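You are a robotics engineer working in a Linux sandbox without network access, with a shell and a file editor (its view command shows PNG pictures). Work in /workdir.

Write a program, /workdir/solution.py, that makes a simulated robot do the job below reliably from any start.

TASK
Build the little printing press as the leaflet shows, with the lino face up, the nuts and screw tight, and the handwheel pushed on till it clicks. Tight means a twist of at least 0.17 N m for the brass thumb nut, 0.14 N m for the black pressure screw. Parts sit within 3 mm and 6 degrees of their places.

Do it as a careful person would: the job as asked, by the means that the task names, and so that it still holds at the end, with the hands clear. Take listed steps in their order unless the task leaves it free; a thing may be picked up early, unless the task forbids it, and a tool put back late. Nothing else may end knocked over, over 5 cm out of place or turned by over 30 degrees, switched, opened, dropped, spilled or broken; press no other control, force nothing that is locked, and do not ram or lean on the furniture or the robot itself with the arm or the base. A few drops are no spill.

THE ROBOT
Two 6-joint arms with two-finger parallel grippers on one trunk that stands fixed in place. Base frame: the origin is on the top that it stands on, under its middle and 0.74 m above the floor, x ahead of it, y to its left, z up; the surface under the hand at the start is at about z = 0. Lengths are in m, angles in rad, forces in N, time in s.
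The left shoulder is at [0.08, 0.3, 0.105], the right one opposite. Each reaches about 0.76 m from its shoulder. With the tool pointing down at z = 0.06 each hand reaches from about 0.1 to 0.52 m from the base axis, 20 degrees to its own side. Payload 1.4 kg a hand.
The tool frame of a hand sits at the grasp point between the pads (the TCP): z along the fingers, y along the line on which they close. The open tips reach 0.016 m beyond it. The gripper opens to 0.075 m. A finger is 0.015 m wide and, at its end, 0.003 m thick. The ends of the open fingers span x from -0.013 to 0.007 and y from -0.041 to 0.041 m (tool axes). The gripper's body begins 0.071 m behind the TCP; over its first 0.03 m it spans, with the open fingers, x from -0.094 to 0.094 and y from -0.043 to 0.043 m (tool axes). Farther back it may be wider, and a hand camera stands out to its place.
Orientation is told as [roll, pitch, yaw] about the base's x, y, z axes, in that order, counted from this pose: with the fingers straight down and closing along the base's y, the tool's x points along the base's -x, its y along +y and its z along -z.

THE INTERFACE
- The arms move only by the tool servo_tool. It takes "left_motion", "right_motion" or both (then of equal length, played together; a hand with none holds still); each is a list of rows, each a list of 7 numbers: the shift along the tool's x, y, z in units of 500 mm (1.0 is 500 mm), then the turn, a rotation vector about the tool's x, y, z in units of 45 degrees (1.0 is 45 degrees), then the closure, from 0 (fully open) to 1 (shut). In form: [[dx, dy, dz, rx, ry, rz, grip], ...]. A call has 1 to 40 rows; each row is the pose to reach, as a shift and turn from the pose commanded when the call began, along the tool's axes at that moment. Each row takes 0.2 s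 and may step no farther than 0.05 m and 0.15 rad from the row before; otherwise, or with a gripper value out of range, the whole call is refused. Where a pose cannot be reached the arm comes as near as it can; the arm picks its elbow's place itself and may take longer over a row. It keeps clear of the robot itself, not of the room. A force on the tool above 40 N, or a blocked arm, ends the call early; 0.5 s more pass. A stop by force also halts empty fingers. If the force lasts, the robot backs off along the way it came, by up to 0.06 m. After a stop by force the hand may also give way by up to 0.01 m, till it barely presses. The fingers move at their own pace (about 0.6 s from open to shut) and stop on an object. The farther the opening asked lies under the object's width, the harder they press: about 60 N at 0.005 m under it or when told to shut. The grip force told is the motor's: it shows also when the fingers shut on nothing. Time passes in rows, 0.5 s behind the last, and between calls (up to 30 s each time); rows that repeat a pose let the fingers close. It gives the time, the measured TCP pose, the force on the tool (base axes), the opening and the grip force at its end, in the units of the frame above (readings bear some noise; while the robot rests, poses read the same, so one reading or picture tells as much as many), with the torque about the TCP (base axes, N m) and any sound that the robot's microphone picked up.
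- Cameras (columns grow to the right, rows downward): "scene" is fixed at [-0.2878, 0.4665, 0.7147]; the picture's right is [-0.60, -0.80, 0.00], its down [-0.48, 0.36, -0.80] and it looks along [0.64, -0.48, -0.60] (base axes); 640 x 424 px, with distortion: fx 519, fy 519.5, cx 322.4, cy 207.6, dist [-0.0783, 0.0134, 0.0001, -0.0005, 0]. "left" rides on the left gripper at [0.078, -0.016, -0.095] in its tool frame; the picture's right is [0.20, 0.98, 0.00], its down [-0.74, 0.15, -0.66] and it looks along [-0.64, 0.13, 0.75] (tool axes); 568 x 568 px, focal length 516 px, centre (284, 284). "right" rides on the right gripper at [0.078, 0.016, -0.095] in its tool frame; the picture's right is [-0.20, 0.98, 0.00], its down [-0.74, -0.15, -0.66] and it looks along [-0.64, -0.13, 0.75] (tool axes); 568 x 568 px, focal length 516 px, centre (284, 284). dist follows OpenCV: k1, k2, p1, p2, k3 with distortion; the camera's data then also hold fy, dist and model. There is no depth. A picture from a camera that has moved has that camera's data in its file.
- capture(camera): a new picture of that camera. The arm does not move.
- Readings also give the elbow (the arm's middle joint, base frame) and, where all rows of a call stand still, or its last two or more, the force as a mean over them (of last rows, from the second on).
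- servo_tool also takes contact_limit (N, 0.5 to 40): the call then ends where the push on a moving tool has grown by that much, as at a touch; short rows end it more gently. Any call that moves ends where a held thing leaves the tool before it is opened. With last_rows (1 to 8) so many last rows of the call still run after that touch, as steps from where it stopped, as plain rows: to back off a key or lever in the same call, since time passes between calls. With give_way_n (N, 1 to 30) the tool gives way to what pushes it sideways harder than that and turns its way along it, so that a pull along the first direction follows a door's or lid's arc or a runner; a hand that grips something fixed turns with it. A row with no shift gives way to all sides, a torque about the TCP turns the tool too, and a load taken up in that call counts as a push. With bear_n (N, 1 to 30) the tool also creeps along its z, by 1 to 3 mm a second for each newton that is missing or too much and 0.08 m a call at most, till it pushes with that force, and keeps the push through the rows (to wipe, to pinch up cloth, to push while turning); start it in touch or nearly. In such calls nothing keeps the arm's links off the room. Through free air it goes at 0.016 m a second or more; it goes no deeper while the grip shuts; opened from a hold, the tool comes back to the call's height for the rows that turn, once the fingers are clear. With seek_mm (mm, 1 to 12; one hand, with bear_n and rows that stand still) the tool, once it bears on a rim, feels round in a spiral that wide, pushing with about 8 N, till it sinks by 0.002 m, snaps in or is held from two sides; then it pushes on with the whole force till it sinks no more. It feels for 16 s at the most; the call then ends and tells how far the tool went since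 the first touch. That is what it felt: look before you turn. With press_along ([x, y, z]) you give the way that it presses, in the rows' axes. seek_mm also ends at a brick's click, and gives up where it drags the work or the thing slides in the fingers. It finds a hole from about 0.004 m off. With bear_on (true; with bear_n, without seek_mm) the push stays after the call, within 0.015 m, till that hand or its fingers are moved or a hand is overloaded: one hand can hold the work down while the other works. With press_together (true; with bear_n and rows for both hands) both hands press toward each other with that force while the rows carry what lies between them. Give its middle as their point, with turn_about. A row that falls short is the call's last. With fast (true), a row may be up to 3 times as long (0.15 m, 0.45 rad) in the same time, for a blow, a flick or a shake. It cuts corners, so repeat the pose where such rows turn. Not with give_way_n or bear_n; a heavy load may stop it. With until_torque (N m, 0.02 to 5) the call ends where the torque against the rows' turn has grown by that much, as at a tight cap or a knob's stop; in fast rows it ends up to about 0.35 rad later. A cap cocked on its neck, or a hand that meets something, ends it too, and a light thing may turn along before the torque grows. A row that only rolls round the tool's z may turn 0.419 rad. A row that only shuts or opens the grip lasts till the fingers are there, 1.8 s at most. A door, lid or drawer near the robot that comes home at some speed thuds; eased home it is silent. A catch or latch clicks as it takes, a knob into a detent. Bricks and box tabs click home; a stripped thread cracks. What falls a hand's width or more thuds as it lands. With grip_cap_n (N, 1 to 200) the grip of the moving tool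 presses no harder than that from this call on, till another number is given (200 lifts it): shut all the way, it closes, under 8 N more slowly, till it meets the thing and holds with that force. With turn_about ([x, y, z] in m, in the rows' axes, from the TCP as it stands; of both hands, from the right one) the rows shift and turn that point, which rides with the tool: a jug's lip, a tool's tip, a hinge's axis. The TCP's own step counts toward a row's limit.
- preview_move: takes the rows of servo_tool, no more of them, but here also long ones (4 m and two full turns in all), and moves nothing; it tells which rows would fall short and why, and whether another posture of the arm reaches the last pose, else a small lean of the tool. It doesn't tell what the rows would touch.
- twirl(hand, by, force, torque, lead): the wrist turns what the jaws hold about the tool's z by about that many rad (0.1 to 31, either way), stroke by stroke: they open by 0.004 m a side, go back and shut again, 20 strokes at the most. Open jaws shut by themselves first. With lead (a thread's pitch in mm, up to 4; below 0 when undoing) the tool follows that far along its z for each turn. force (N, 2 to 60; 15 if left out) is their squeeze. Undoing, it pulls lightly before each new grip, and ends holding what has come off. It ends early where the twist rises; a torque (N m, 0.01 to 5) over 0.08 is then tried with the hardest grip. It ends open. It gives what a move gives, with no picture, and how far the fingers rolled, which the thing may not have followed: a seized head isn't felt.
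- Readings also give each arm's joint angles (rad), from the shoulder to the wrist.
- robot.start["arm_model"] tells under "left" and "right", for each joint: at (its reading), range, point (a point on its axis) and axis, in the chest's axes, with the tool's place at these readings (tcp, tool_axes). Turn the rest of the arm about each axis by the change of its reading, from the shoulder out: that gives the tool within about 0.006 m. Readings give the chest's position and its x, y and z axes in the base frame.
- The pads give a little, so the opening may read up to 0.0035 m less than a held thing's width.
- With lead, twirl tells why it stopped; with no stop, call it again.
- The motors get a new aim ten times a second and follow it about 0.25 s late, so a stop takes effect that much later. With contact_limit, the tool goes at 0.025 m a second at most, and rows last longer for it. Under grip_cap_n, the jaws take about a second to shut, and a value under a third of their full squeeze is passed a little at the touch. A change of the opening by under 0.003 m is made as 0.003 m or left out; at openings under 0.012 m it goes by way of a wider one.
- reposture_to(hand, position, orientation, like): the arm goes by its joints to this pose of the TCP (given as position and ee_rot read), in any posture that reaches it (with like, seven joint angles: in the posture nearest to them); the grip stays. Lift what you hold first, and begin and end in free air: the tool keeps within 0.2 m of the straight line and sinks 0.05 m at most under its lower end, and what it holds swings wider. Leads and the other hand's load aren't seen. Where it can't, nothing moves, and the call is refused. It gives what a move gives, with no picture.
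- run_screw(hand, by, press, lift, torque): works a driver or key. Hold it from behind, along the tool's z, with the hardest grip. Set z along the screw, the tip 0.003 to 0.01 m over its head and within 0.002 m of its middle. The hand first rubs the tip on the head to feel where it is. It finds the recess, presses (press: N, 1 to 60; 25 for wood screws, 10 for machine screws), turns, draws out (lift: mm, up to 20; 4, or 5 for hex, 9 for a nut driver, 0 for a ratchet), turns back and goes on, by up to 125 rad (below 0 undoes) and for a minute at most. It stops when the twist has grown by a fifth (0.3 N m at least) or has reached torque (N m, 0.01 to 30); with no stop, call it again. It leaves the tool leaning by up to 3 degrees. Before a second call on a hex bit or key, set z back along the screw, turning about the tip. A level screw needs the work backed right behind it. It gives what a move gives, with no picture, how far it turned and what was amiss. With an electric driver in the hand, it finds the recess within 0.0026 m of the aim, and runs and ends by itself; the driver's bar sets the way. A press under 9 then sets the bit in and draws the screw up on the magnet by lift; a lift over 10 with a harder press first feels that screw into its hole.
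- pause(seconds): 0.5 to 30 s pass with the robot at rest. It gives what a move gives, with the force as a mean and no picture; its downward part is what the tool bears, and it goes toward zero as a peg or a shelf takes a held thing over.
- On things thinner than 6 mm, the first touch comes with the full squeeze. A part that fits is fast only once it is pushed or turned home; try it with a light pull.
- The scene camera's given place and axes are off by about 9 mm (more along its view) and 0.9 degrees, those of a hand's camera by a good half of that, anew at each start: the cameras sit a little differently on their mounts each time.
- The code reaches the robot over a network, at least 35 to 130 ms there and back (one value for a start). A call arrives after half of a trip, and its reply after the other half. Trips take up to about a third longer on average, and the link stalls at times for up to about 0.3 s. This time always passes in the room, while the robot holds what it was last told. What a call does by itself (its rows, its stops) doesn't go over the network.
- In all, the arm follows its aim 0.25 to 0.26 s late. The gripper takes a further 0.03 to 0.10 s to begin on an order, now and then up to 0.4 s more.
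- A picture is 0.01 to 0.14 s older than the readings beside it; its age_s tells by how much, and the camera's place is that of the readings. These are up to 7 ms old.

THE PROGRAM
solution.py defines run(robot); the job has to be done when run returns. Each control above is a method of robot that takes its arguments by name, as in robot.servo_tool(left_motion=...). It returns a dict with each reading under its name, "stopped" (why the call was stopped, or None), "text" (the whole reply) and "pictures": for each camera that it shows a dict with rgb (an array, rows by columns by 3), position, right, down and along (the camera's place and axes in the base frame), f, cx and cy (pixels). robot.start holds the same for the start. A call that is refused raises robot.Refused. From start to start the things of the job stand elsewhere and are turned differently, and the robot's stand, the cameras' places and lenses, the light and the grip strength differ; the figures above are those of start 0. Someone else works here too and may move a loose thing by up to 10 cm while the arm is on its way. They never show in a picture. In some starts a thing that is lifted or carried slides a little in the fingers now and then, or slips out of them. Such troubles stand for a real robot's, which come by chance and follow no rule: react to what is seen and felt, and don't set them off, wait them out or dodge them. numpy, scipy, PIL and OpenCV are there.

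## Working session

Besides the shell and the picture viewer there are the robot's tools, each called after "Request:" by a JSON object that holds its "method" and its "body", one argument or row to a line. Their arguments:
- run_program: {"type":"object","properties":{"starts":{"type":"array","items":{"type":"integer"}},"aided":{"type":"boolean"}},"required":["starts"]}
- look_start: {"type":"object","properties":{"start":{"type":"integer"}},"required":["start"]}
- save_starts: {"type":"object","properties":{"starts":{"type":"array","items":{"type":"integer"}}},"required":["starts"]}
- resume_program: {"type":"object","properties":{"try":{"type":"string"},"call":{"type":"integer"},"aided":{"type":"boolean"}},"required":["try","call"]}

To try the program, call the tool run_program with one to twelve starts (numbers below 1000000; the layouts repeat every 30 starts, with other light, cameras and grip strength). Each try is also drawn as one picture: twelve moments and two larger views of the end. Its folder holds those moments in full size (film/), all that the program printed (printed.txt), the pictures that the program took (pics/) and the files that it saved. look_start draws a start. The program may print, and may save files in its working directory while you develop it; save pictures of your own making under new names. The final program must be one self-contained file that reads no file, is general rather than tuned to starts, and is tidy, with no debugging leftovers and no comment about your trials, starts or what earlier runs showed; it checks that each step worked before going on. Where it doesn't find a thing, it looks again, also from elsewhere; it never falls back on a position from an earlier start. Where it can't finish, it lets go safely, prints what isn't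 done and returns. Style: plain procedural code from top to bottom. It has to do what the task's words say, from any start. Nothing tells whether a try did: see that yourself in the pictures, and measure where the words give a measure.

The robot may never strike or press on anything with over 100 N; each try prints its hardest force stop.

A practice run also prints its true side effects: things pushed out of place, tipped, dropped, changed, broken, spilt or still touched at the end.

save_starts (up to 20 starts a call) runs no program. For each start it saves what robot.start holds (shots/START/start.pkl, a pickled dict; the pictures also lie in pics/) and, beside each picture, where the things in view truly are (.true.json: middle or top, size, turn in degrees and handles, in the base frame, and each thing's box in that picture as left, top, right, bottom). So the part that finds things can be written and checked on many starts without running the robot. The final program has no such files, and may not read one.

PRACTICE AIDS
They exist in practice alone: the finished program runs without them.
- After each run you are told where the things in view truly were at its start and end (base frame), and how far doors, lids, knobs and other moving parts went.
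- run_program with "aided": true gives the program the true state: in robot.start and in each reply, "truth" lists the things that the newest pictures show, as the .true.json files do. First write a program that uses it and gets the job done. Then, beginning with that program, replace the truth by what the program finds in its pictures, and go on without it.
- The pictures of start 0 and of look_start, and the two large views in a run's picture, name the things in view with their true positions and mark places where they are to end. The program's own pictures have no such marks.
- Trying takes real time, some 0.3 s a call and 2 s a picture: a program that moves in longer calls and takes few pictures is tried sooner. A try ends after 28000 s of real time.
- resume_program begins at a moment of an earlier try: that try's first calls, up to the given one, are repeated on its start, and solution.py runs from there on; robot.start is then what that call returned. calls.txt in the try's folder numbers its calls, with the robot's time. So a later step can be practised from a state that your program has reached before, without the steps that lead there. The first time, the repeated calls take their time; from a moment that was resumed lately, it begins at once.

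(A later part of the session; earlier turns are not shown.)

```bash
cd /workdir; cat src/j_screwing.py
```

```text
# ---------------------------------------------------------------- screwing down
# The wrist cannot hold the hand upright over the press, so the hand leans and swings round the part's axis.

TIP_CORNERS = fingers_shape(0).corners[fingers_shape(0).corners[:, 2] > 0.015]
KNURLS = {"nut": (22, 5.5), "screw": (30, 35)}
SWING = np.radians(7.5)


def turning_pose(part, step):
    """The arm, its pose on the part's base point and the angle for the longest easy stroke."""
    width, height = KNURLS[step.name]
    heights, best = widened(height_map(obstacles(part)), 4), (np.inf,)
    seat = base_pose(step)[:3, :3] @ step.seat[:3, 3] + base_pose(step)[:3, 3]
    for arm, lean in itertools.product(world.arms, np.radians(np.arange(-60, 61, 5))):
        tool = rigid(lean * Y) @ TOOL_DOWN
        ends = apply(tool, TIP_CORNERS) * (X + Z)
        tools = spin(2, -SWING * np.arange(48)) @ moved(height * MM * Z - ends[ends[:, 2].argmin()]) @ tool
        costs = reach_costs(arm, moved(seat) @ tools, [0 * Z, (part.pose[2, 3] - seat[2] + 0.012) * Z])
        fine = np.isfinite(costs)
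        costs[fine] += 99 * (headroom(heights, apply_all(moved(seat) @ tools[fine], hand_points(arm.side, width, width + 24))) < 3 * MM)
        worst = np.maximum.accumulate([np.roll(costs, -k) for k in range(21)])[4:] + 40 / np.arange(4, 21)[:, None] + abs(lean)
        count, first = np.unravel_index(worst.argmin(), worst.shape)
        best = min(best, (worst.min(), arm, tools[first], (count + 4) * SWING), key=lambda choice: choice[0])
    if best[0] > 50:
        raise Trouble("the hands have no room to turn the %s" % step.name)
    return best[1:]


def swung(tool, point, angles, shift):
    """A pose turned clockwise about the upright through a point, and shifted in step with the turn."""
    return [moved(shift * (k + 1) / len(angles)) @ turned_about(point, -angle * Z) @ tool for k, angle in enumerate(angles)]


def screw_down(part, step):
    """Turns a part down its thread stroke by stroke: lightly till it resists, then slowly and firmly till it is tight."""
    arm, grasp, span = turning_pose(part, step)
    width = KNURLS[step.name][0]
    park(other(arm))
    set_fingers(arm, (width + 24) * MM)
    travel(arm, joints_for(arm, moved(part.pose[:3, 3] + 0.012 * Z) @ grasp))
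    drift, stops, turned = np.zeros(3), 0, 0
    try:
        while turned < 12 * 2 * PI:
            if not refit(snap(arm), part, (3, 3, 3, 0.3, 0.3, 0.3) if turned == 0 else (0.5, 0.5, 1, 0.3, 0.3, 0.3)) and turned == 0:
                raise Trouble("the %s is not seen between the fingers" % step.name)
            point = part.pose[:3, 3]
            glide(arm, moved(point) @ grasp)
            set_fingers(arm, 0, 60 if stops else 18)
            if abs(arm.opening / MM + 1 - width) > 3:
                raise Trouble("the fingers did not close well on the %s" % step.name)
            start, droop = tool_of(arm), arm.droop
            angles = np.linspace(0, span / 2, 25)[1:] if stops else np.linspace(0, span, int(span / 0.11) + 2)[1:]
            path = swung(start, point, angles, drift * angles[-1] / span - 2 * MM * Z)
            follow(arm, postures_for(arm, path), until_torque=step.twist + 0.12 if stops else 0.14)
            stopped, angle = "torque" in (world.reading["stopped"] or ""), -twist(tool_of(arm) @ invert(start))[5]
            log('stroke',stops,stopped,'%.2f'%angle,'h %.1f'%((point-(base_pose(step)@step.seat)[:3,3])[2]*1000),(tool_of(arm) - turned_about(point, -angle * Z) @ start)[:3, 3]*1000,*ft(arm))
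            if angle > 0.8 * span:
                drift = (drift + (tool_of(arm) - turned_about(point, -angle * Z) @ start)[:3, 3] * (X + Y)) / 2
            arm.droop = droop
            relax(arm)
            set_fingers(arm, (width + 24) * MM)
            stops, turned = (stops + 1 if stops < 2 or angle < 0.4 else 2) * stopped, turned + max(angle, 0.3)
            if stops == 3:
                return True
            follow(arm, postures_for(arm, swung(raised(start, 4 * MM), point, np.arange(max(angle, 0.1), 0, -0.11), 0 * Z)))
    finally:
        set_fingers(arm, (width + 24) * MM)
        withdraw(arm, 0.04)
    return False
```

```bash
cd /workdir; cat src/i_handling.py
```

```text
# ---------------------------------------------------------------- taking and putting down

IN_HAND = np.array([2, 0.5, 2, 1, 4, 1])
ON_FRAME = (1, 1, 0.3, 0.2, 0.2, 0.7)
SLIDING = ("bed", "lino")


def raised(pose, height, way=Z):
    return moved(height * way) @ pose


def tool_of(arm):
    return tool_at(arm, arm.joints)


def withdraw(arm, height, way=Z):
    """Draws the hand straight back, as far as the arm allows."""
    lifts = np.array([raised(tool_of(arm), lift, way) for lift in np.linspace(0, max(height, MM), 12)])
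    joints = joints_for(arm, lifts)
    worth = np.isfinite(strain(arm, joints, 0)) + np.linspace(1, 1.5, len(lifts))
    follow(arm, line_to(arm, lifts[(worth * (joint_room(arm, joints) > 0).all(1)).argmax()]))


def stray(part, pose):
    """How far a part's corners lie from where they would at a pose, or at any that looks the same."""
    corners = part.shape.cloud
    return length(apply_all(pose @ part.kind.twins, corners) - apply(part.pose, corners)).max(1).min()


def nearest_twin(kind, pose, like):
    """The pose that looks the same as pose and is turned most like another."""
    twins = pose @ kind.twins
    twin = twins[np.sum(twins[:, :3, :3] * like[:3, :3], axis=(1, 2)).argmax()]
    if kind.round:
        old, new = like[:3, :3] @ kind.axis, twin[:3, :3] @ kind.axis
        twin[:3, :3] = (rigid(unit(np.cross(old, new)) * angle_between(old, new)) @ like)[:3, :3]
    return twin


def refit(view, part, spread):
    """Fits a part anew near its known pose. Tells whether it shows there."""
    known = part.pose
    score, share = best_fit(view, part, [known], spread, 18 + 3 * spread[0])
    seen = score > 0.66 and share > 0.25 and (tint_score(view, part, scenery()) > 0.3 or score > 0.8)
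    part.pose = nearest_twin(part.kind, part.pose, known) if seen else known
    return seen


def hand_tie(view, part):
    """A belief that a part sits in the fingers about as it was taken."""
    return tie(view, invert(view.arm.eye), part, part.grasp, IN_HAND)


def fit_held(view):
    """Finds how the part sits in the fingers of the hand that took a picture. It takes a much better fit to believe in a big shift."""
    part, fits = view.arm.held, []
    tool = view.pose @ invert(view.arm.eye)
    known = tool @ invert(part.grasp)
    strays = world.chance.normal(size=(40, 6)) * IN_HAND * np.repeat([MM, PI / 180], 3)
    poses = np.array([tool @ untwist(step) @ invert(part.grasp) for step in strays])
    for part.pose in [known] + [pose for _, pose in slide(view, part.shape, poses, 4, 1)[:3]]:
        adjust([part], [(view, part)], [hand_tie(view, part)], scenery(), np.geomspace(5, 1, 8))
        part.pose, score = nearest_twin(part.kind, part.pose, known), fit_score(view, part, scenery())[0]
        fits.append((score - 0.035 * length(apply(part.pose, part.shape.cloud) - apply(known, part.shape.cloud)).max() / MM, part.pose))
        if score > 0.85:
            break
    _, part.pose = max(fits, key=lambda fit: fit[0])
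    part.grasp = invert(part.pose) @ tool


def pick(arm, part, grasp):
    """Takes a part. The hand's camera leads the fingers round it."""
    park(other(arm))
    set_fingers(arm, grasp.opening * MM)
    way = way_out(part.pose @ grasp.pose)
    world.failures.append(part.pose @ grasp.pose)
    travel(arm, joints_for(arm, raised(part.pose @ grasp.pose, HOVER, way)))
    try:
        for height, spread in ((HOVER / 2, (10, 10, 5, 4, 4, 6)), (0, (2, 2, 2, 2, 2, 2))):
            known, view = part.pose, snap(arm)
            if share_in_sight(view, part) > 0.3 and not refit(view, part, spread) or stray(part, known) > 0.02:
                raise Trouble("the %s is not where it was seen" % part.kind.name)
            short = glide(arm, raised(part.pose @ grasp.pose, height, way), height > 0) @ way
        if short > 4 * MM:
            raise Trouble("the fingers do not get round the %s" % part.kind.name)
        part.grasp, part.width = invert(part.pose) @ tool_of(arm), grasp.width
        set_fingers(arm, 0)
        if abs(arm.opening / MM + 1 - grasp.width) > 3:
            set_fingers(arm, grasp.opening * MM)
            raise Trouble("the fingers did not close well on the %s" % part.kind.name)
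        part.grasp[:3, 3] -= part.grasp[:3, 1] * ((part.grasp[:3, 3] - grasp.pose[:3, 3]) @ part.grasp[:3, 1])
        arm.held, part.state, part.spare_poses = part, "held", shifted_poses(part)
    finally:
        withdraw(arm, HOVER, Z if arm.held else way)
    fit_held(snap(arm))
    world.failures.pop()


def let_go(arm, state):
    relax(arm)
    part, arm.held = arm.held, None
    part.state = state
    set_fingers(arm, min(part.width + 7, 75) * MM)


def held_grasp(part):
    return Record(poses=part.grasp[None], widths=[part.width], openings=[part.width])


def put_down(arm, poses):
    """Puts the held part on the board, in the first of these poses that the hand has room for."""
    part = arm.held
    maps = maps_around(part, 2, 8)
    park(other(arm))
    for drop, pose in [*itertools.product((4 * MM, 12 * MM), poses), *itertools.product((4 * MM, 20 * MM, 50 * MM), part.spare_poses)]:
        costs, _ = grasp_costs(arm, part.kind, held_grasp(part), pose, maps, [HOVER * Z, drop * Z], drop, True)
        if np.isfinite(costs).any():
            tool = pose @ part.kind.twins[costs.argmin()] @ part.grasp
            if manages(travel, arm, joints_for(arm, raised(tool, HOVER))):
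                for _ in range(3):
                    if advance(arm, raised(tool, -6 * MM)) < drop + 0.01:
                        break
                let_go(arm, "loose")
                return withdraw(arm, HOVER)
            if not arm.held:
                return
    raise Trouble("there is no place to put the %s down" % part.kind.name)


# ---------------------------------------------------------------- setting parts in

def landmarks(view, unsure):
    """The frame, and those of its parts that show in a view and are not of an unsure kind."""
    parts = [part for part in world.parts if part.state == "fitted" and part.kind.name not in unsure]
    return [world.frame] + [part for part in parts if share_in_sight(view, part) > 0.3]


def register(view, unsure=()):
    """Corrects a view's pose, and with it the arm's, by the press in it. Tells whether the press shows."""
    known, marks, fits = view.pose, landmarks(view, unsure), []
    belief = tie(ORIGIN, known, view, HERE, (4, 4, 4, 1, 1, 1))
    for shift in likely_shifts(view, marks, scenery(), 0.009) + [np.zeros(3)]:
        view.pose = moved(-shift) @ known
        adjust([view], [(view, mark) for mark in marks], [belief], scenery(), np.geomspace(5, 1, 8))
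        scores, shares = np.transpose([fit_score(view, mark, scenery()) for mark in marks])
        fits.append((np.average(scores, weights=shares * [len(mark.shape.edges) for mark in marks] + 1e-6), view.pose))
        if fits[-1][0] > 0.78:
            break
    score, pose = max(fits, key=lambda fit: fit[0])
    view.pose = pose if score > 0.64 else known
    if score > 0.72 and not view.arm.held and min(length(sighting[0] - view.joints) for sighting in view.arm.sightings) > 0.15:
        note_sighting(view)
    move_view(view, view.pose)
    return score > 0.64


def move_view(view, pose):
    arm = view.arm
    view.pose, arm.offset = pose, pose @ invert(camera_at(arm, view.joints)) @ arm.offset
    if arm.held:
        arm.held.pose = tool_of(arm) @ invert(arm.held.grasp)


def watch(arm, path):
    """Brings the other hand's camera to where it sees the held part from the side, clear of the arm's path."""
    part, watcher = arm.held, other(arm)
    swept = balls(arm, path).reshape(-1, 3)
    own, last = (unit(camera_at(each, each.joints)[:3, 3] - middle_of(part)) for each in (arm, watcher))

    def dislike(joints, ways):
        room = ball_gap(balls(watcher, joints), RADII, swept, np.tile(RADII, len(path)))
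        return np.where(room > 0.015, 4 * (ways @ own) ** 2 + 4 * (ways[:, 2] - 0.4) ** 2 + 2 * (ways @ last > 0.96), np.inf)

    set_fingers(watcher, FULL_OPENING)
    return look_at(watcher, part, 0.19 + part.shape.radius / 2, 0.37, dislike)


def measure(own, side, base):
    """Finds a held part and its base in the frame, from the hand's own picture and the other's. Gives its score in both.

    The part hides much of the press from its own hand, so the side view also gets to say where that hand is."""
    arm, part = own.arm, own.arm.held
    views = [own, side] if side and register(side) else [own]
    modelled = own.pose
    register(own)
    fit_held(own)
    bases = without([base], [world.frame])
    ties = [tie(ORIGIN, view.pose, view, HERE, (1, 1, 3, 0.3, 0.3, 0.3)) for view in views[1:]] + [anchor(base, ON_FRAME) for base in bases]
    free, fits, held = [own, part] + views[1:] + bases, [], invert(own.pose) @ part.pose
    known = [item.pose for item in free]
    starts = [(own.pose, part.pose, 1)]
    if len(views) > 1:
        depths = np.array([raised(part.pose, off, unit(middle_of(part) - own.pose[:3, 3])) for off in np.arange(-14, 15, 2) * MM])
        starts += [(own.pose, pose, 1) for _, pose in slide(side, part.shape, depths, 6, 1)[:2]]
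        part.pose = modelled @ held
        shifts = [0 * Z] + likely_shifts(side, [part], scenery(), 0.012)[:2]
        starts += [(moved(shift) @ modelled, moved(shift) @ part.pose, 2) for shift in shifts]
    for eye, start, slack in starts:
        for item, pose in zip(free, [eye, start] + known[2:]):
            item.pose = pose
        beliefs = [tie(ORIGIN, eye, own, HERE, (slack, slack, 3, 0.3, 0.3, 0.3)), hand_tie(own, part)]
        adjust(free, list(itertools.product(views, [part, world.frame] + bases)), ties + beliefs, scenery(), np.geomspace(5, 1, 8))
        scores = [fit_score(view, part, scenery())[0] for view in views]
        fits.append((sum(scores) + 0.5 * fit_score(own, world.frame, scenery())[0] - 0.04 * bool(fits), scores, [item.pose for item in free]))
        if scores[-1] > 0.82:
            break
    _, scores, poses = max(fits, key=lambda fit: fit[0])
    for item, pose in zip(free, poses):
        item.pose = pose
    tool = own.pose @ invert(arm.eye)
    part.grasp = invert(nearest_twin(part.kind, part.pose, tool @ invert(part.grasp))) @ tool
    for view in views:
        move_view(view, view.pose)
    return scores[0], sum(scores[1:])


def line_up(arm, step, entry, gate, tolerance):
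    """Brings the held part to a gate before its place, till both cameras see it in line."""
    part, watcher, seen = arm.held, other(arm), True
    for attempt in range(8):
        glide(arm, raised(base_pose(step) @ entry, gate, way_of(step)) @ part.grasp)
        if seen and shows(watcher, part):
            side = snap(watcher)
        else:
            side = watch(arm, line_to(arm, base_pose(step) @ entry @ part.grasp, 0.03))
        own_score, side_score = measure(snap(arm), side, base_of(step))
        seen = side_score > 0.6 or attempt > 2 and own_score > 0.72
        misses = apply(part.pose, part.shape.cloud) - apply(base_pose(step) @ entry, part.shape.cloud)
        if seen and length(np.cross(misses, way_of(step))).max() < tolerance * (1 + 0.2 * attempt):
            return
    raise Trouble("the %s cannot be lined up" % part.kind.name)


def tap_in(arm, step, tool):
    """Taps on the rim with the held part, each time at the likeliest spot that is left, and turns it a little where it jams.

    Gives the pose with which it goes in."""
    way, hub = way_of(step), invert(arm.held.grasp)[:3, 3]
    across = world.frame.pose[:3, :3] @ np.diag(step.narrow) @ world.frame.pose[:3, :3].T
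    spots = world.chance.normal(0, 1.5 * MM, (400, 3)) @ across
    chances, drift = np.exp(-0.5 * (length(spots) / (1.2 * MM)) ** 2), np.zeros(3)
    for _ in range(5):
        spot = spots[chances.argmax()]
        glide(arm, raised(moved(spot - drift) @ tool, step.gates[-1], way))
        for force, turn in ((1.8, 0), (4, 0), (4, 1), (4, -1)):
            turned = turned_about(apply(tool, hub), turn * way * 0.6 * MM / arm.held.shape.high[:2].max()) @ tool
            glide(arm, raised(moved(spot - drift) @ turned, step.rim - 1.5 * MM, way), False, lead_for(arm, hub, -force * way))
            miss = apply(tool_of(arm), hub) - apply(tool, hub)
            landed = miss @ across
            log('tap', force, turn, spot * 1000, miss * 1000)
            if length(landed) > 4.5 * MM:
                return None
            if miss @ way < max(step.rim - 4.5 * MM, step.guided):
                return moved(landed / 2) @ turned
            if force == 4 and (step.twist or miss @ way > step.rim - MM):
                break
        drift += 0.4 * (landed - spot)
        chances *= 1 - 0.6 * np.exp(-(length(spots - landed) / MM) ** 2)
    return None


def lower_in(arm, step, tool, stop):
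    """Brings the held part from its last gate toward a pose, up to stop before it. Tells whether it got far enough."""
    way, hub = way_of(step), invert(arm.held.grasp)[:3, 3]
    tool = tap_in(arm, step, tool) if step.rim else tool
    if tool is None:
        return False
    goal = raised(tool, stop, way)
    if (tool_of(arm) - goal)[:3, 3] @ way < 8 * MM or advance(arm, goal) < 5 * MM:
        glide(arm, goal, False, lead_for(arm, hub, -1.5 * way) * bool(step.twist))
    log('sunk', (apply(tool_of(arm), hub) - apply(tool, hub)) * 1000)
    return (apply(tool_of(arm), hub) - apply(tool, hub)) @ way < step.guided


def set_in(arm, step):
    """Carries the held part to its place, sets it in and lets go."""
    part, way = arm.held, way_of(step)
    costs, stops = seat_costs(arm, part, held_grasp(part), step)
    if not np.isfinite(costs.min()):
        raise Trouble("the %s does not sit well in the fingers" % part.kind.name)
    entry, stop = step.entry @ part.kind.twins[costs.argmin()], stops.ravel()[costs.argmin()] - MM

    def tool_out(height):
        return raised(base_pose(step) @ entry, height, way) @ part.grasp

    def still_out():
        return (tool_of(arm) - tool_out(0))[:3, 3] @ way

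    park(other(arm))
    world.failures.append(tool_out(0))
    travel(arm, joints_for(arm, tool_out(step.gates[0] + 0.005)))
    try:
        line_up(arm, step, entry, step.gates[0], 3 * MM)
        for _ in range(4):
            line_up(arm, step, entry, step.gates[-1], 1.7 * MM)
            world.clicked = False
            if lower_in(arm, step, tool_out(0), stop) and (step.name != "handwheel" or push_on(arm, -way)):
                world.failures.pop()
                return let_go(arm, "set")
        raise Trouble("the %s does not go in" % part.kind.name)
    finally:
        withdraw(arm, step.gates[0] + 0.005 - still_out(), way)


def shows(arm, thing):
    view = foreseen(arm, arm.joints)
    return length(view.pose[:3, 3] - middle_of(thing)) < 0.4 and share_in_sight(view, thing) > 0.35


def offset_from(part, place):
    """The shift of a part's middle from a place, and the way that its top leans, both in the axes of the place."""
    relative = invert(nearest_twin(part.kind, place, part.pose)) @ part.pose
    turn = place[:3, :3].T @ nearest_twin(part.kind, place, part.pose)[:3, :3]
    return turn @ (apply(relative, part.shape.centre) - part.shape.centre), turn @ twist(relative)[3:]


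def is_at(part, place):
    shift, turn = offset_from(part, place)
    return length(shift) < 2.2 * MM and abs(shift[2]) < 1.5 * MM and length(turn) < np.radians(4)


def look_into_press(arm, part, tried):
    """A picture of a part in the press, from none of the tried ways. The bed's place shows well only from its side."""
    def dislike(joints, ways):
        return 2 * (ways @ np.array(tried).T).max(1) + (part.kind.name == "bed") * (20 * ways[:, 0] ** 2 + 3 * ways[:, 2] ** 2)

    set_fingers(arm, FULL_OPENING)
    return look_at(arm, part, 0.19 + part.shape.radius / 2, 0.33, dislike)


def fit_placed(part, step, views, guesses):
    """Finds a part in the last view, and fits it and its base to all views. Tells whether it shows.

    It is drawn toward the first guess, unless that spoils the fit."""
    view, before, things = views[-1], part.pose, without([part, base_of(step)], [world.frame])
    free_score, share = best_fit(view, part, guesses, (2, 2, 4, 2, 2, 2)) if register(view, SLIDING) else (0, 0)
    if free_score > 0.7 and share > 0.25:
        known, play = [thing.pose for thing in things], np.array([10 if step.name == "bed" else 0.5] + [0.5] * 5)
        for slack in (1, 8):
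            for thing, pose in zip(things, known):
                thing.pose = pose
            beliefs = [anchor(part, slack * play, nearest_twin(part.kind, guesses[0], part.pose))]
            beliefs += [anchor(base, ON_FRAME) for base in things[1:]]
            adjust(things, list(itertools.product(views, things)), beliefs, scenery(), (5, 4, 3, 2, 1.5, 1, 1))
            score = fit_score(view, part, scenery())[0]
            if score > free_score - 0.15:
                break
        if score > 0.5 and score + 0.4 * tint_score(view, part, scenery()) > 0.7:
            part.pose = nearest_twin(part.kind, part.pose, guesses[0])
            return True
    part.pose = before
    return False


def check_place(part, step, place):
    """Looks at a part and its base, and once more from elsewhere if the part seems off. Tells whether it is at a place."""
    guesses = [base_pose(step) @ place, nearest_twin(part.kind, part.pose, base_pose(step) @ place)]
    part.pose, tried, views = guesses[0], [np.zeros(3)], []
    for attempt, arm in enumerate(sorted(world.arms, key=lambda arm: (not shows(arm, part), -arm.opening)) * 2):
        if attempt == 0 and shows(arm, part) and step.name != "bed":
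            view = snap(arm)
        else:
            park(other(arm))
            view = look_into_press(arm, part, tried)
        tried.append(unit(camera_at(arm, arm.joints)[:3, 3] - middle_of(part)))
        if view and fit_placed(part, step, views + [view], guesses):
            views.append(view)
            if is_at(part, base_pose(step) @ place) or len(views) > 1:
                break
    if not views:
        if part.state != "fitted":
            forget(part)
        raise Trouble("the %s is not seen in its place" % part.kind.name)
    return is_at(part, base_pose(step) @ place)


def poking_pose(part, point, way, distance, dislike=lambda arm, tools: 0):
    """An arm and a pose in which its shut fingertips touch a point of a part, with room to push on."""
    before, after = (widened(height_map(obstacles(apart)), 1) for apart in (None, part))
    tips = fingers_shape(0).corners[fingers_shape(0).corners[:, 2] > 0.015]
    yaw, pitch, roll = world.chance.uniform(-1, 1, (3, 4000)) * [[PI], [1.2], [0.6]]
    tools = spin(2, yaw) @ spin(1, pitch) @ spin(0, roll) @ TOOL_DOWN
    ends = apply_all(tools, tips - tips.mean(0))
    tools[:, :3, 3] = point - tools[:, :3, :3] @ tips.mean(0) - way * (ends @ way).max(1)[:, None]
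    arms = [arm for arm in world.arms if not arm.held]
    costs = np.array([reach_costs(arm, tools, [HOVER * Z - 0.006 * way, distance * way]) + dislike(arm, tools) for arm in arms])
    costs -= 2 * tools[:, :3, 2] @ way
    for a, k in zip(*np.unravel_index(np.argsort(costs, axis=None)[:np.isfinite(costs).sum()], costs.shape)):
        points = apply(tools[k], hand_points(arms[a].side, 0, 0))
        if min(headroom(before, points - 0.006 * way), headroom(after, points + distance * way)) > 1.5 * MM:
            return arms[a], tools[k]
    raise Trouble("the fingertips do not get at the %s" % part.kind.name)


def bring_tips(arm, tool, way):
    """Brings the shut fingertips to just before a pose in which they touch something."""
    park(other(arm))
    set_fingers(arm, 0)
    travel(arm, joints_for(arm, raised(tool, HOVER * Z - 0.006 * way, 1)))
    for height in (HOVER / 3, 0):
        register(snap(arm))
        glide(arm, raised(tool, height * Z - 0.006 * way, 1))
    register(snap(arm))


def creep_home(arm, tool, way, part, step):
    """Creeps on with the fingertips past a pose till the other hand's camera sees a part come to its place."""
    seat, lead = base_pose(step) @ step.seat, -4 * MM
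    farthest = (seat - part.pose)[:3, 3] @ way + 8 * MM
    view = look_into_press(other(arm), part, [np.zeros(3)])
    while view and lead < farthest and fit_placed(part, step, [view], [seat, part.pose]):
        short = (seat - part.pose)[:3, 3] @ way
        log('creep %.1f short %.1f'%(lead*1000,short*1000),(tool_of(arm)-tool)[:3,3]*1000)
        if short < 0.4 * MM:
            break
        lead += np.clip(0.6 * short, 0.7 * MM, 3 * MM)
        follow(arm, postures_for(arm, [raised(tool, lead, way)]))
        view = snap(other(arm))


def push_home(part, step):
    """Pushes a part that stands off its place along one axis. A flat one is slid toward its lower side."""
    seat = base_pose(step) @ step.seat
    part.pose = nearest_twin(part.kind, part.pose, seat)
    shift, turn = offset_from(part, seat)
    if step.name in SLIDING:
        shift = (shift + 0.03 * np.cross(Z, turn)) * (X + Y)
    back = np.sign(shift) * (np.abs(shift) == np.abs(shift).max())
    way = -seat[:3, :3] @ back
    face = part.shape.centre + back * (part.shape.high - part.shape.centre)
    path = apply(seat, face) - apply(part.pose, face)
    distance = max(path @ way, 0) + (1.2 * MM if step.name == "lino" else 0.2 * MM)
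    arm, tool = poking_pose(part, apply(part.pose, face) + (path - way * (path @ way)) / 3, way, distance)
    bring_tips(arm, tool, way)
    if step.name == "bed":
        creep_home(arm, tool, way, part, step)
    else:
        glide(arm, raised(tool, distance, way), False)
    withdraw(arm, 0.012, -way)
    withdraw(arm, HOVER + 0.03)
```

```bash
cd /workdir; cat src/e_motion.py src/k_job.py src/z_run.py src/j_wheel.py
```

```text
# ---------------------------------------------------------------- commanding the arms
# A joint trails its command by its friction (the play) and by its load (the droop).

world = Record(clicked=False)
PLAY = np.array([5, 8, 10, 9, 7, 7]) * 0.001
STIFFNESS = np.array([80, 80, 80, 10, 10, 4])
FULL_OPENING = 0.075


def other(arm):
    return world.arms[arm is world.arms[0]]


def take(reading):
    for arm in world.arms:
        arm.joints = solve(arm, read_pose(reading, arm.name))
        arm.opening = reading[arm.name + "_gripper_width"]
        if arm.held:
            arm.held.pose = tool_at(arm, arm.joints) @ invert(arm.held.grasp)
    world.reading = reading
    world.clicked |= any(word in reading["text"].partition("heard:")[2] for word in ("click", "snap"))


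def check_hold(arm):
    part = arm.held
    if part and arm.opening < part.width * MM * 0.75 - 2 * MM:
        arm.held = None
        forget(part)
        set_fingers(arm, FULL_OPENING / 3)
        raise Trouble("the %s slipped out of the fingers" % part.kind.name)


def send(arm, aims, **options):
    """Plays commanded postures as rows, and tells whether all of them were followed."""
    aims = [aim for start, end in zip([arm.aim, *aims], aims) for aim in spaced(arm, start, end, 0.047, 0.145)]
    for first in range(0, len(aims), 24):
        batch = np.array(aims[first:first + 24])
        steps = [twist(pose) for pose in invert(links(arm, arm.aim)[-1]) @ links(arm, batch)[-1]]
        rows = [[*(step[:3] / 0.5).tolist(), *(step[3:] / (PI / 4)).tolist(), float(arm.closure)] for step in steps]
        try:
            take(world.robot.servo_tool(**{arm.name + "_motion": rows}, **options))
        except world.robot.Refused as refusal:
            raise Trouble("a move was refused: %s" % refusal)
        short = world.reading["stopped"] or "out of reach" in world.reading["text"]
        if "would meet" in world.reading["text"]:
            arm.bars = np.vstack([arm.bars, arm.joints])
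        arm.aim, arm.droop = (arm.joints, np.zeros(6)) if short else (batch[-1], arm.droop)
        check_hold(arm)
        if short:
            return False
    return True


def spaced(arm, start, end, shift, turn):
    """Postures from after start to end, so that the tool steps no farther than shift and turn."""
    tools = links(arm, np.linspace(start, end, 11))[-1]
    steps = np.array([twist(invert(a) @ b) for a, b in zip(tools, tools[1:])])
    count = int(10 * max(length(steps[:, :3]).max() / shift, length(steps[:, 3:]).max() / turn)) + 1
    return list(np.linspace(start, end, count + 1)[1:])


def line_to(arm, tool, shift=0.01, turn=0.06):
    """Postures along the straight line from the fingers to a pose."""
    here = tool_at(arm, arm.joints)
    step = twist(invert(here) @ tool)
    count = int(max(length(step[:3]) / shift, length(step[3:]) / turn)) + 1
    return postures_for(arm, [here @ untwist(step * (k + 1) / count) for k in range(count)])


def postures_for(arm, tools):
    postures = joints_for(arm, np.array(tools))
    if not np.isfinite(postures).all():
        raise Trouble("the %s arm is too short" % arm.name)
    return postures.clip(arm.limits[:, 0] + 0.025, arm.limits[:, 1] - 0.025)


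def follow(arm, postures, **options):
    """Goes through postures, with each joint's command ahead by its play."""
    aims = postures + arm.droop + PLAY * np.tanh(np.diff(np.vstack([arm.joints, postures]), axis=0) / 0.002)
    return send(arm, aims, **options)


def lead_for(arm, point, force):
    """How far the joints' commands have to lead for the hand to push on one of its points with a force."""
    places = apply_all(tool_at(arm, arm.joints + 1e-4 * np.eye(7)[:, :6]), point[None])[:, 0]
    return (places[:6] - places[6]) / 1e-4 @ force / STIFFNESS


def learn_droop(arm, posture, gain):
    """What is too much for a droop tells that the command stands elsewhere than believed, as it may after a stop."""
    droop = arm.droop + gain * (posture - arm.joints)
    arm.droop = droop.clip(-0.03, 0.03)
    arm.aim = arm.aim + arm.droop - droop


def glide(arm, tool, free=True, lead=0):
    """Goes straight to a pose with a fading tremble that frees the joints from their friction, and then takes up a lead.

    Free air tells the droop. Gives the shift from that pose to where the fingers end."""
    postures = line_to(arm, tool, 0.01 if free else 0.003)
    ways = PLAY * np.array(list(itertools.product((1, -1), repeat=6)))
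    tips = links(arm, postures[-1] + np.vstack([ways, np.zeros(6)]))[-1][:, :3, 3]
    sizes = np.concatenate([np.full(len(postures), 2.6), np.geomspace(3.2, 0.9, 14), [0]])
    tremble = (sizes * (-1) ** np.arange(len(sizes)))[:, None] * ways[length(tips[:-1] - tips[-1]).argmin()]
    aims = np.vstack([postures, postures[-1] + lead * ramp(np.arange(15), 1, 9)[:, None]]) + arm.droop + tremble
    if send(arm, aims) and free:
        learn_droop(arm, postures[-1], 0.9 if len(postures) > 1 else 0.5)
    return tool_at(arm, arm.joints)[:3, 3] - tool[:3, 3]


def advance(arm, tool):
    """Goes straight on to a pose in short strides, till something is in the way. Gives how far short it ends."""
    way = unit(tool[:3, 3] - tool_at(arm, arm.joints)[:3, 3])
    postures = line_to(arm, tool, 0.006)
    for stride in np.array_split(postures, (len(postures) + 3) // 4):
        follow(arm, stride)
        if (tool_at(arm, stride[-1]) - tool_at(arm, arm.joints))[:3, 3] @ way > 5 * MM:
            break
    return (tool - tool_at(arm, arm.joints))[:3, 3] @ way


def relax(arm):
    """Stops pushing, and stays."""
    send(arm, spaced(arm, arm.aim, arm.joints + arm.droop, 0.02, 0.1))


def set_fingers(arm, opening, squeeze=200):
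    arm.closure = np.clip(1 - opening / FULL_OPENING, 0, 1)
    send(arm, [arm.aim] * (3 if squeeze == 200 else 5), grip_cap_n=squeeze)


# ---------------------------------------------------------------- finding a free way

def without(things, others):
    return [thing for thing in things if not any(thing is other for other in others)]


def obstacles(apart):
    return without(world.fixtures + world.parts, [apart])


def hand_of(arm):
    return hand_shape(arm.side, 5 * round(arm.opening / 0.005))


def clearance(arm, joints, far=0.05):
    """For a stack of postures: how far arm, hand and load keep from everything else, and their lowest points."""
    middles = balls(arm, joints)
    tools = tool_at(arm, joints)
    others = np.vstack([balls(other(arm), other(arm).joints), POLE[:, :3], middles[0, :1]])
    sizes = np.concatenate([RADII, POLE[:, 3], RADII[:1]])
    room = np.minimum(body_gap(arm, joints, middles) + 0.01, ball_gap(middles, RADII, others[:len(RADII)], RADII) - 0.008)
    points = apply_all(tools, hand_of(arm).cloud)
    if arm.held:
        load = apply_all(tools @ invert(arm.held.grasp), arm.held.shape.cloud)
        room = np.minimum(room, ball_gap(load, np.zeros(load.shape[1]), others, sizes))
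        points = np.hstack([points, load])
    lowest = points[..., 2].min(1)
    radii = np.concatenate([RADII[6:len(ARM_BALLS)], np.zeros(points.shape[1])])
    points = np.hstack([middles[:, 6:len(ARM_BALLS)], points])
    for thing in obstacles(arm.held):
        local = apply(invert(thing.pose), points)
        outside = np.maximum(thing.shape.low - local, local - thing.shape.high).max(-1) - radii
        near = outside < far
        if near.any():
            outside[near] = depth(thing.shape, local[near]) - np.broadcast_to(radii, near.shape)[near]
            room = np.minimum(room, outside.min(1))
    return np.minimum(room, far), lowest


def route(arm, goal):
    """Postures that lead to the goal, clear of everything and high over the table; none if there is no way."""
    ends = np.array([arm.joints, goal])
    room, low = clearance(arm, ends)
    places = tool_at(arm, ends)
    if room[1] < -0.005:
        return []

    def free(joints):
        away = length(tool_at(arm, joints)[:, None, :3, 3] - places[:, :3, 3])
        clear, lowest = clearance(arm, joints)
        return ((clear > np.minimum(world.margin, (room - 0.002 + 0.15 * away).min(1)))
                & (lowest > np.minimum(0.07 + world.margin, (low - 0.002 + 0.4 * away).min(1))))

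    nodes = [ends - lift * np.eye(6)[1] for lift in (0.1, 0.2, 0.35, 0.5, 0.7)]
    for step in (0.03, 0.06, 0.1):
        nodes += [joints_for(arm, places @ moved(-step * Z)), joints_for(arm, moved(step * Z) @ places)]
    shares = world.chance.uniform(size=(150, 1))
    nodes.append(ends[0] + shares * (ends[1] - ends[0]) + world.chance.normal((0, -0.4, 0, 0, 0, 0), 0.35, (150, 6)))
    nodes = np.vstack(nodes)
    nodes = nodes[np.isfinite(nodes).all(1)].clip(arm.limits[:, 0] + 0.04, arm.limits[:, 1] - 0.04)
    nodes = np.vstack([ends, nodes[free(nodes)]])
    costs = length((nodes[:, None] - nodes) * [1, 1, 1, 0.7, 0.7, 0.4]) + 0.1
    checked = set()
    for _ in range(400):
        before = dijkstra(costs, indices=1, return_predecessors=True)[1]
        if before[0] < 0:
            break
        path = [0]
        while path[-1] != 1:
            path.append(before[path[-1]])
        for leg in zip(path, path[1:]):
            if leg not in checked and not free(np.array(spaced(arm, *nodes[list(leg)], 0.012, 0.06))).all():
                costs[leg] = costs[leg[::-1]] = np.inf
                break
            checked.add(leg)
        else:
            return nodes[path[1:]]
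    return []


def travel(arm, goal):
    """Goes to a posture. Where the hand is hemmed in it rises, where it is held up it backs off, and it tries another way."""
    for _ in range(3):
        postures, arm.offset = [arm.joints], np.eye(4)
        for posture in route(arm, goal):
            postures += spaced(arm, postures[-1], posture, 0.035, 0.11)
        if len(postures) > 1 and follow(arm, np.array(postures[1:])):
            return learn_droop(arm, goal, 0.5)
        back = postures[:length(postures - arm.joints).argmin()][:-4:-1]
        if back:
            follow(arm, np.array(spaced(arm, arm.joints, back[0], 0.035, 0.11) + back[1:]))
        else:
            withdraw(arm, 0.05)
    raise Trouble("the %s arm finds no free way" % arm.name)


def park(arm):
    """Draws an arm with an empty hand back to its own side."""
    if np.abs(arm.joints - arm.rest).max() > 0.1 and not arm.held:
        travel(arm, arm.rest)


# ---------------------------------------------------------------- the job

def empty_hands():
    for arm in world.arms:
        if arm.held:
            put_down(arm, table_poses(arm.held))


def settle(part, step):
    """Brings a part that was set in all the way home."""
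    tight = not step.twist
    for attempt in range(6):
        if check_place(part, step, step.seat if attempt else step.entry) and tight and (attempt or step.direct):
            return
        shift, turn = offset_from(part, base_pose(step) @ step.seat)
        beside_recess = step.name == "lino" and abs(shift[1]) > 1.8 * MM
        if beside_recess or length(turn) > 0.3 or length(shift[:2]) > (4 * MM if step.twist else 25 * MM):
            break
        if step.twist:
            tight = screw_down(part, step)
        elif not manages(push_home, part, step) and attempt:
            break
    part.state, part.credit = "loose", 2
    raise Trouble("the %s does not sit in its place" % step.name)


def fit_part(step):
    """Does one step of the leaflet."""
    part = None
    for attempt in range(14):
        try:
            empty_hands()
            if not part or part.state != "set":
                part = find(world.kinds[step.name])
                arm, grasp, downs = plan(part, step, 2.5 + attempt)
                pick(arm, part, grasp)
                if downs:
                    put_down(arm, downs)
                    continue
                set_in(arm, step)
            if step.name != "handwheel":
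                settle(part, step)
            part.state, part.step = "fitted", step
            return map_ground()
        except FAULTS as trouble:
            print(trouble)
    raise Trouble("the %s could not be fitted" % step.name)


def keep_bed_home(leeway):
    """Pushes the bed back where later work has slid it along. Tells whether it is within leeway of its place."""
    bed, lino = fitted("bed"), fitted("lino")
    for attempt in range(4):
        before = bed.pose
        try:
            if attempt:
                push_home(bed, bed.step)
            if check_place(bed, bed.step, bed.step.seat) and abs(offset_from(bed, base_pose(bed.step) @ bed.step.seat)[0][0]) < leeway:
                return True
        except FAULTS as trouble:
            print(trouble)
        finally:
            lino.pose = bed.pose @ invert(before) @ lino.pose
    return False


def begin(robot):
    """Finds the press frame, and calibrates both arms with it."""
    world.robot, world.kinds, world.chance = robot, make_kinds(), np.random.default_rng(0)
    world.arms = [make_arm(robot.start, name) for name in ("left", "right")]
    world.fixtures, world.parts, world.failures, world.mistakes, world.margin = [], [], [], [], 0.035
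    take(robot.start)
    for arm in world.arms:
        arm.aim, arm.sample = arm.joints, make_view(robot.start["pictures"][arm.name], HERE)
        find_fingers(arm, [arm.sample])
    find_frame()
    for arm in world.arms:
        calibrate(arm)
    world.margin, world.unseen, world.looker = 0.012, promise(CELLS), None
    map_ground()


def clear_away():
    """Puts down what is still held, and draws both hands back."""
    manages(empty_hands)
    for arm in world.arms:
        manages(park, arm)


def run(robot):
    undone = ["fit the " + step.name for step in STEPS]
    try:
        begin(robot)
        survey()
        for step in STEPS:
            if step.name in ("rubber roller", "screw"):
                keep_bed_home(1.5 * MM)
            fit_part(step)
            undone.pop(0)
        if not keep_bed_home(2.2 * MM):
            undone.append("bring the bed back to its place")
    except FAULTS as trouble:
        print(trouble)
    clear_away()
    print("Not done: " + ", ".join(undone) if undone else "The press is built.")


# ---------------------------------------------------------------- pushing the handwheel on

def bear(arm, tool, point, force):
    """Holds a pose with the commands so far ahead that the hand pushes on one of its points with a force."""
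    aim = postures_for(arm, [tool])[0] + arm.droop + lead_for(arm, point, force)
    before = arm.aim, arm.droop
    if not send(arm, spaced(arm, arm.aim, aim, 0.004, 0.03) + [aim] * 2) and not world.reading["stopped"]:
        arm.aim, arm.droop = before


def steady_press(pusher, way, lead):
    """Bears down on the bridge with the free hand's fingertips, leaning against a push. Gives that hand's arm.

    The robot keeps the arms' commands apart, so this hand also leaves room for the other one's lead."""
    down = unit(-Z - 0.42 * way)

    def dislike(arm, tools):
        middles = balls(arm, joints_for(arm, tools))
        now, later = (ball_gap(middles, RADII, balls(pusher, pusher.joints + ahead), RADII) for ahead in (0, lead))
        return np.where(now > 0.03, -40 * np.minimum(later, 0.015) - 2 * tools[:, :3, 2] @ down, np.inf)

    arm, tool = poking_pose(fitted("bridge"), apply(world.frame.pose, np.array([4, 42, 131.9]) * MM), down, 0, dislike)
    bring_tips(arm, tool, down)
    bear(arm, tool, TIP_CORNERS.mean(0), 4 * down)
    bear(arm, tool_of(arm), TIP_CORNERS.mean(0), 27 * down)
    return arm


def push_on(arm, way):
    """Pushes the held handwheel along its shaft ever harder till it clicks. Tells whether it did."""
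    hub, start = invert(arm.held.grasp)[:3, 3], tool_of(arm)

    def push(force):
        bear(arm, raised(start, (tool_of(arm) - start)[:3, 3] @ way, way), hub, force * way)

    helper = steady_press(arm, way, lead_for(arm, hub, 24 * way))
    try:
        for force in range(6, 37, 3):
            push(force)
            if world.clicked:
                break
        push(0)
    finally:
        relax(helper)
        withdraw(helper, HOVER)
    return world.clicked
```

```bash
cd /workdir/dev; W=190 ./lg 036:124 600 720 | head -90
```

```text
601 stroke 0 False 2.21 h 1.8 [4.6 6 -0.8] F [-4.8 2.5 -0.2] T [6 -3 16] w 20.9 g 12
605 refit True 0.91/1.00/0.87 [-22.5 39.3 133.6 -0.8 0.4 0]
606 glide [0.2 -0.4 0]
608 stroke 0 False 2.21 h 1.8 [5.3 6 -1.1] F [-2.5 0.7 -0.5] T [5 -5 20] w 20.9 g 12
612 refit True 0.91/1.00/0.88 [-22.3 39.4 133.7 -0.7 0.4 0]
613 glide [0.2 0.4 -0.8]
615 stroke 0 False 2.21 h 1.8 [5.8 6.7 -1.1] F [-7.9 4.3 -0.3] T [6 -5 20] w 20.9 g 12
619 refit True 0.92/1.00/0.88 [-22.3 39.3 133.5 -0.5 0.4 0]
620 glide [0.5 -0.9 -0.3]
622 stroke 0 False 2.21 h 1.6 [5.5 7.2 -0.7] F [-6.5 3.1 0.1] T [4 -3 18] w 20.9 g 12
626 refit True 0.93/1.00/0.88 [-22 39.2 133.6 -0.6 0.1 0]
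627 glide [-1.5 -0.1 0.6]
629 stroke 0 False 2.21 h 1.7 [5.5 7.7 -0.7] F [-5.3 2.1 -0.7] T [5 -1 23] w 20.9 g 12
633 refit True 0.91/1.00/0.88 [-22.3 39.3 133.5 -0.4 0.3 0]
634 glide [0.6 -0.1 -1]
636 stroke 0 False 2.21 h 1.6 [6.6 8.7 -0.5] F [-4.9 3.6 -0.9] T [3 1 17] w 20.9 g 12
640 refit True 0.88/1.00/0.87 [-22.5 39.4 133.6 -0.1 0.6 0]
641 glide [0.7 0.3 -0.4]
643 stroke 0 False 2.21 h 1.8 [7.2 9.7 -0.4] F [-7.4 4.2 -0.3] T [-4 -9 22] w 20.9 g 12
647 refit True 0.90/1.00/0.89 [-22.4 39.3 133.6 -0.5 0.7 0]
648 glide [0 -0.1 1.2]
650 stroke 0 False 2.21 h 1.8 [6.5 9.6 -0.7] F [-5 3.1 0.2] T [7 -4 16] w 20.9 g 11
654 refit True 0.92/1.00/0.87 [-22 39.6 133.4 -0.4 0.6 0]
655 glide [-0.7 0.8 0.6]
657 STOPPED stopped in row 12 (left hand): the held thing left the tool; the commanded pose is now the measured one
657 stroke 0 False 1.27 h 1.5 [9.8 -6.9 3.6] F [-0.1 -2.7 0.1] T [-6 -3 10] w 4.3 g 0
661 refit True 0.91/1.00/0.88 [-22 39.7 133.2 -0.2 0.6 0]
662 glide [0.8 -1.3 -0.7]
664 STOPPED stopped in row 18 (left hand): the held thing left the tool; the commanded pose is now the measured one
664 stroke 0 False 1.86 h 1.3 [3.8 -8.7 5.6] F [0.3 -0.1 0.5] T [-1 0 -1] w 0.7 g 0
668 refit True 0.92/1.00/0.85 [-21.7 40 133.3 0 0.2 0]
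669 glide [0.8 2.9 0.1]
671 STOPPED stopped in row 13 (left hand): the held thing left the tool; the commanded pose is now the measured one
671 stroke 0 False 1.38 h 1.4 [7.4 -7 4.4] F [-1.7 -1.6 -0.7] T [-3 -5 3] w 0.0 g 36
675 refit True 0.95/1.00/0.87 [-22.1 39.7 133.5 -0.1 0.5 0]
676 glide [-0.8 -1.8 -0.8]
678 STOPPED stopped in row 17 (left hand): the held thing left the tool; the commanded pose is now the measured one
678 stroke 0 False 1.77 h 1.6 [3.9 -10.1 4.4] F [-1.3 -3 1.6] T [-2 -5 10] w 0.0 g 7
682 refit True 0.93/1.00/0.88 [-22 39.8 133.4 -0.1 0.5 0]
683 glide [-0.1 -0.1 -0.4]
685 STOPPED stopped in row 21 (left hand): the held thing left the tool; the commanded pose is now the measured one
685 stroke 0 False 2.24 h 1.5 [-3.1 -9.2 3.7] F [-0.7 0.1 -0.6] T [-1 4 -3] w 0.0 g 28
686 STOPPED stopped in row 1 (left hand): the held thing left the tool; the commanded pose is now the measured one
689 refit True 0.93/1.00/0.87 [-22.4 39.6 133.6 -0.2 0.8 0]
690 glide [-0.5 -0.2 -1.1]
692 STOPPED stopped in row 21 (left hand): the held thing left the tool; the commanded pose is now the measured one
692 stroke 0 False 2.19 h 1.7 [-0.3 -10 2.4] F [-1.3 -0.9 0.1] T [-3 -4 12] w 0.0 g 2
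696 refit True 0.93/1.00/0.86 [-21.5 39.8 133.2 -0.5 0.7 0]
697 glide [-0.2 0.5 0.5]
699 STOPPED stopped in row 21 (left hand): the held thing left the tool; the commanded pose is now the measured one
699 stroke 0 False 2.16 h 1.3 [-0.3 -10.5 1.3] F [0.7 -1.3 0] T [-2 1 2] w 0.0 g 46
703 refit True 0.90/1.00/0.91 [-21.2 40.1 133 -0.2 0.2 0]
704 glide [0.7 -0.7 -0.2]
706 STOPPED stopped in row 19 (left hand): the held thing left the tool; the commanded pose is now the measured one
706 stroke 0 False 1.95 h 1.1 [1.6 -12 1.9] F [1.5 -0.4 0.7] T [3 2 2] w 0.0 g 46
710 refit True 0.93/1.00/0.85 [-21.4 39.8 132.8 -0.5 0.4 0]
711 glide [-0.7 1.3 -0.7]
713 STOPPED stopped in row 3 (left hand): the torque grew by the amount asked; the commanded pose is now the measured one
713 stroke 0 True 0.15 h 0.9 [-0.6 0.8 -0.3] F [-2 3.8 -0.2] T [-9 -4 -10] w 20.8 g 16
717 refit True 0.92/1.00/0.88 [-21.4 39.8 133.4 -0.8 0.1 0]
718 glide [0.7 0.1 1]
720 STOPPED stopped in row 6 (left hand): the torque grew by the amount asked; the commanded pose is now the measured one
720 stroke 1 True 0.20 h 1.5 [0.4 1.2 -0.1] F [0.4 0.8 0.6] T [-10 -2 -7] w 20.2 g 60
```

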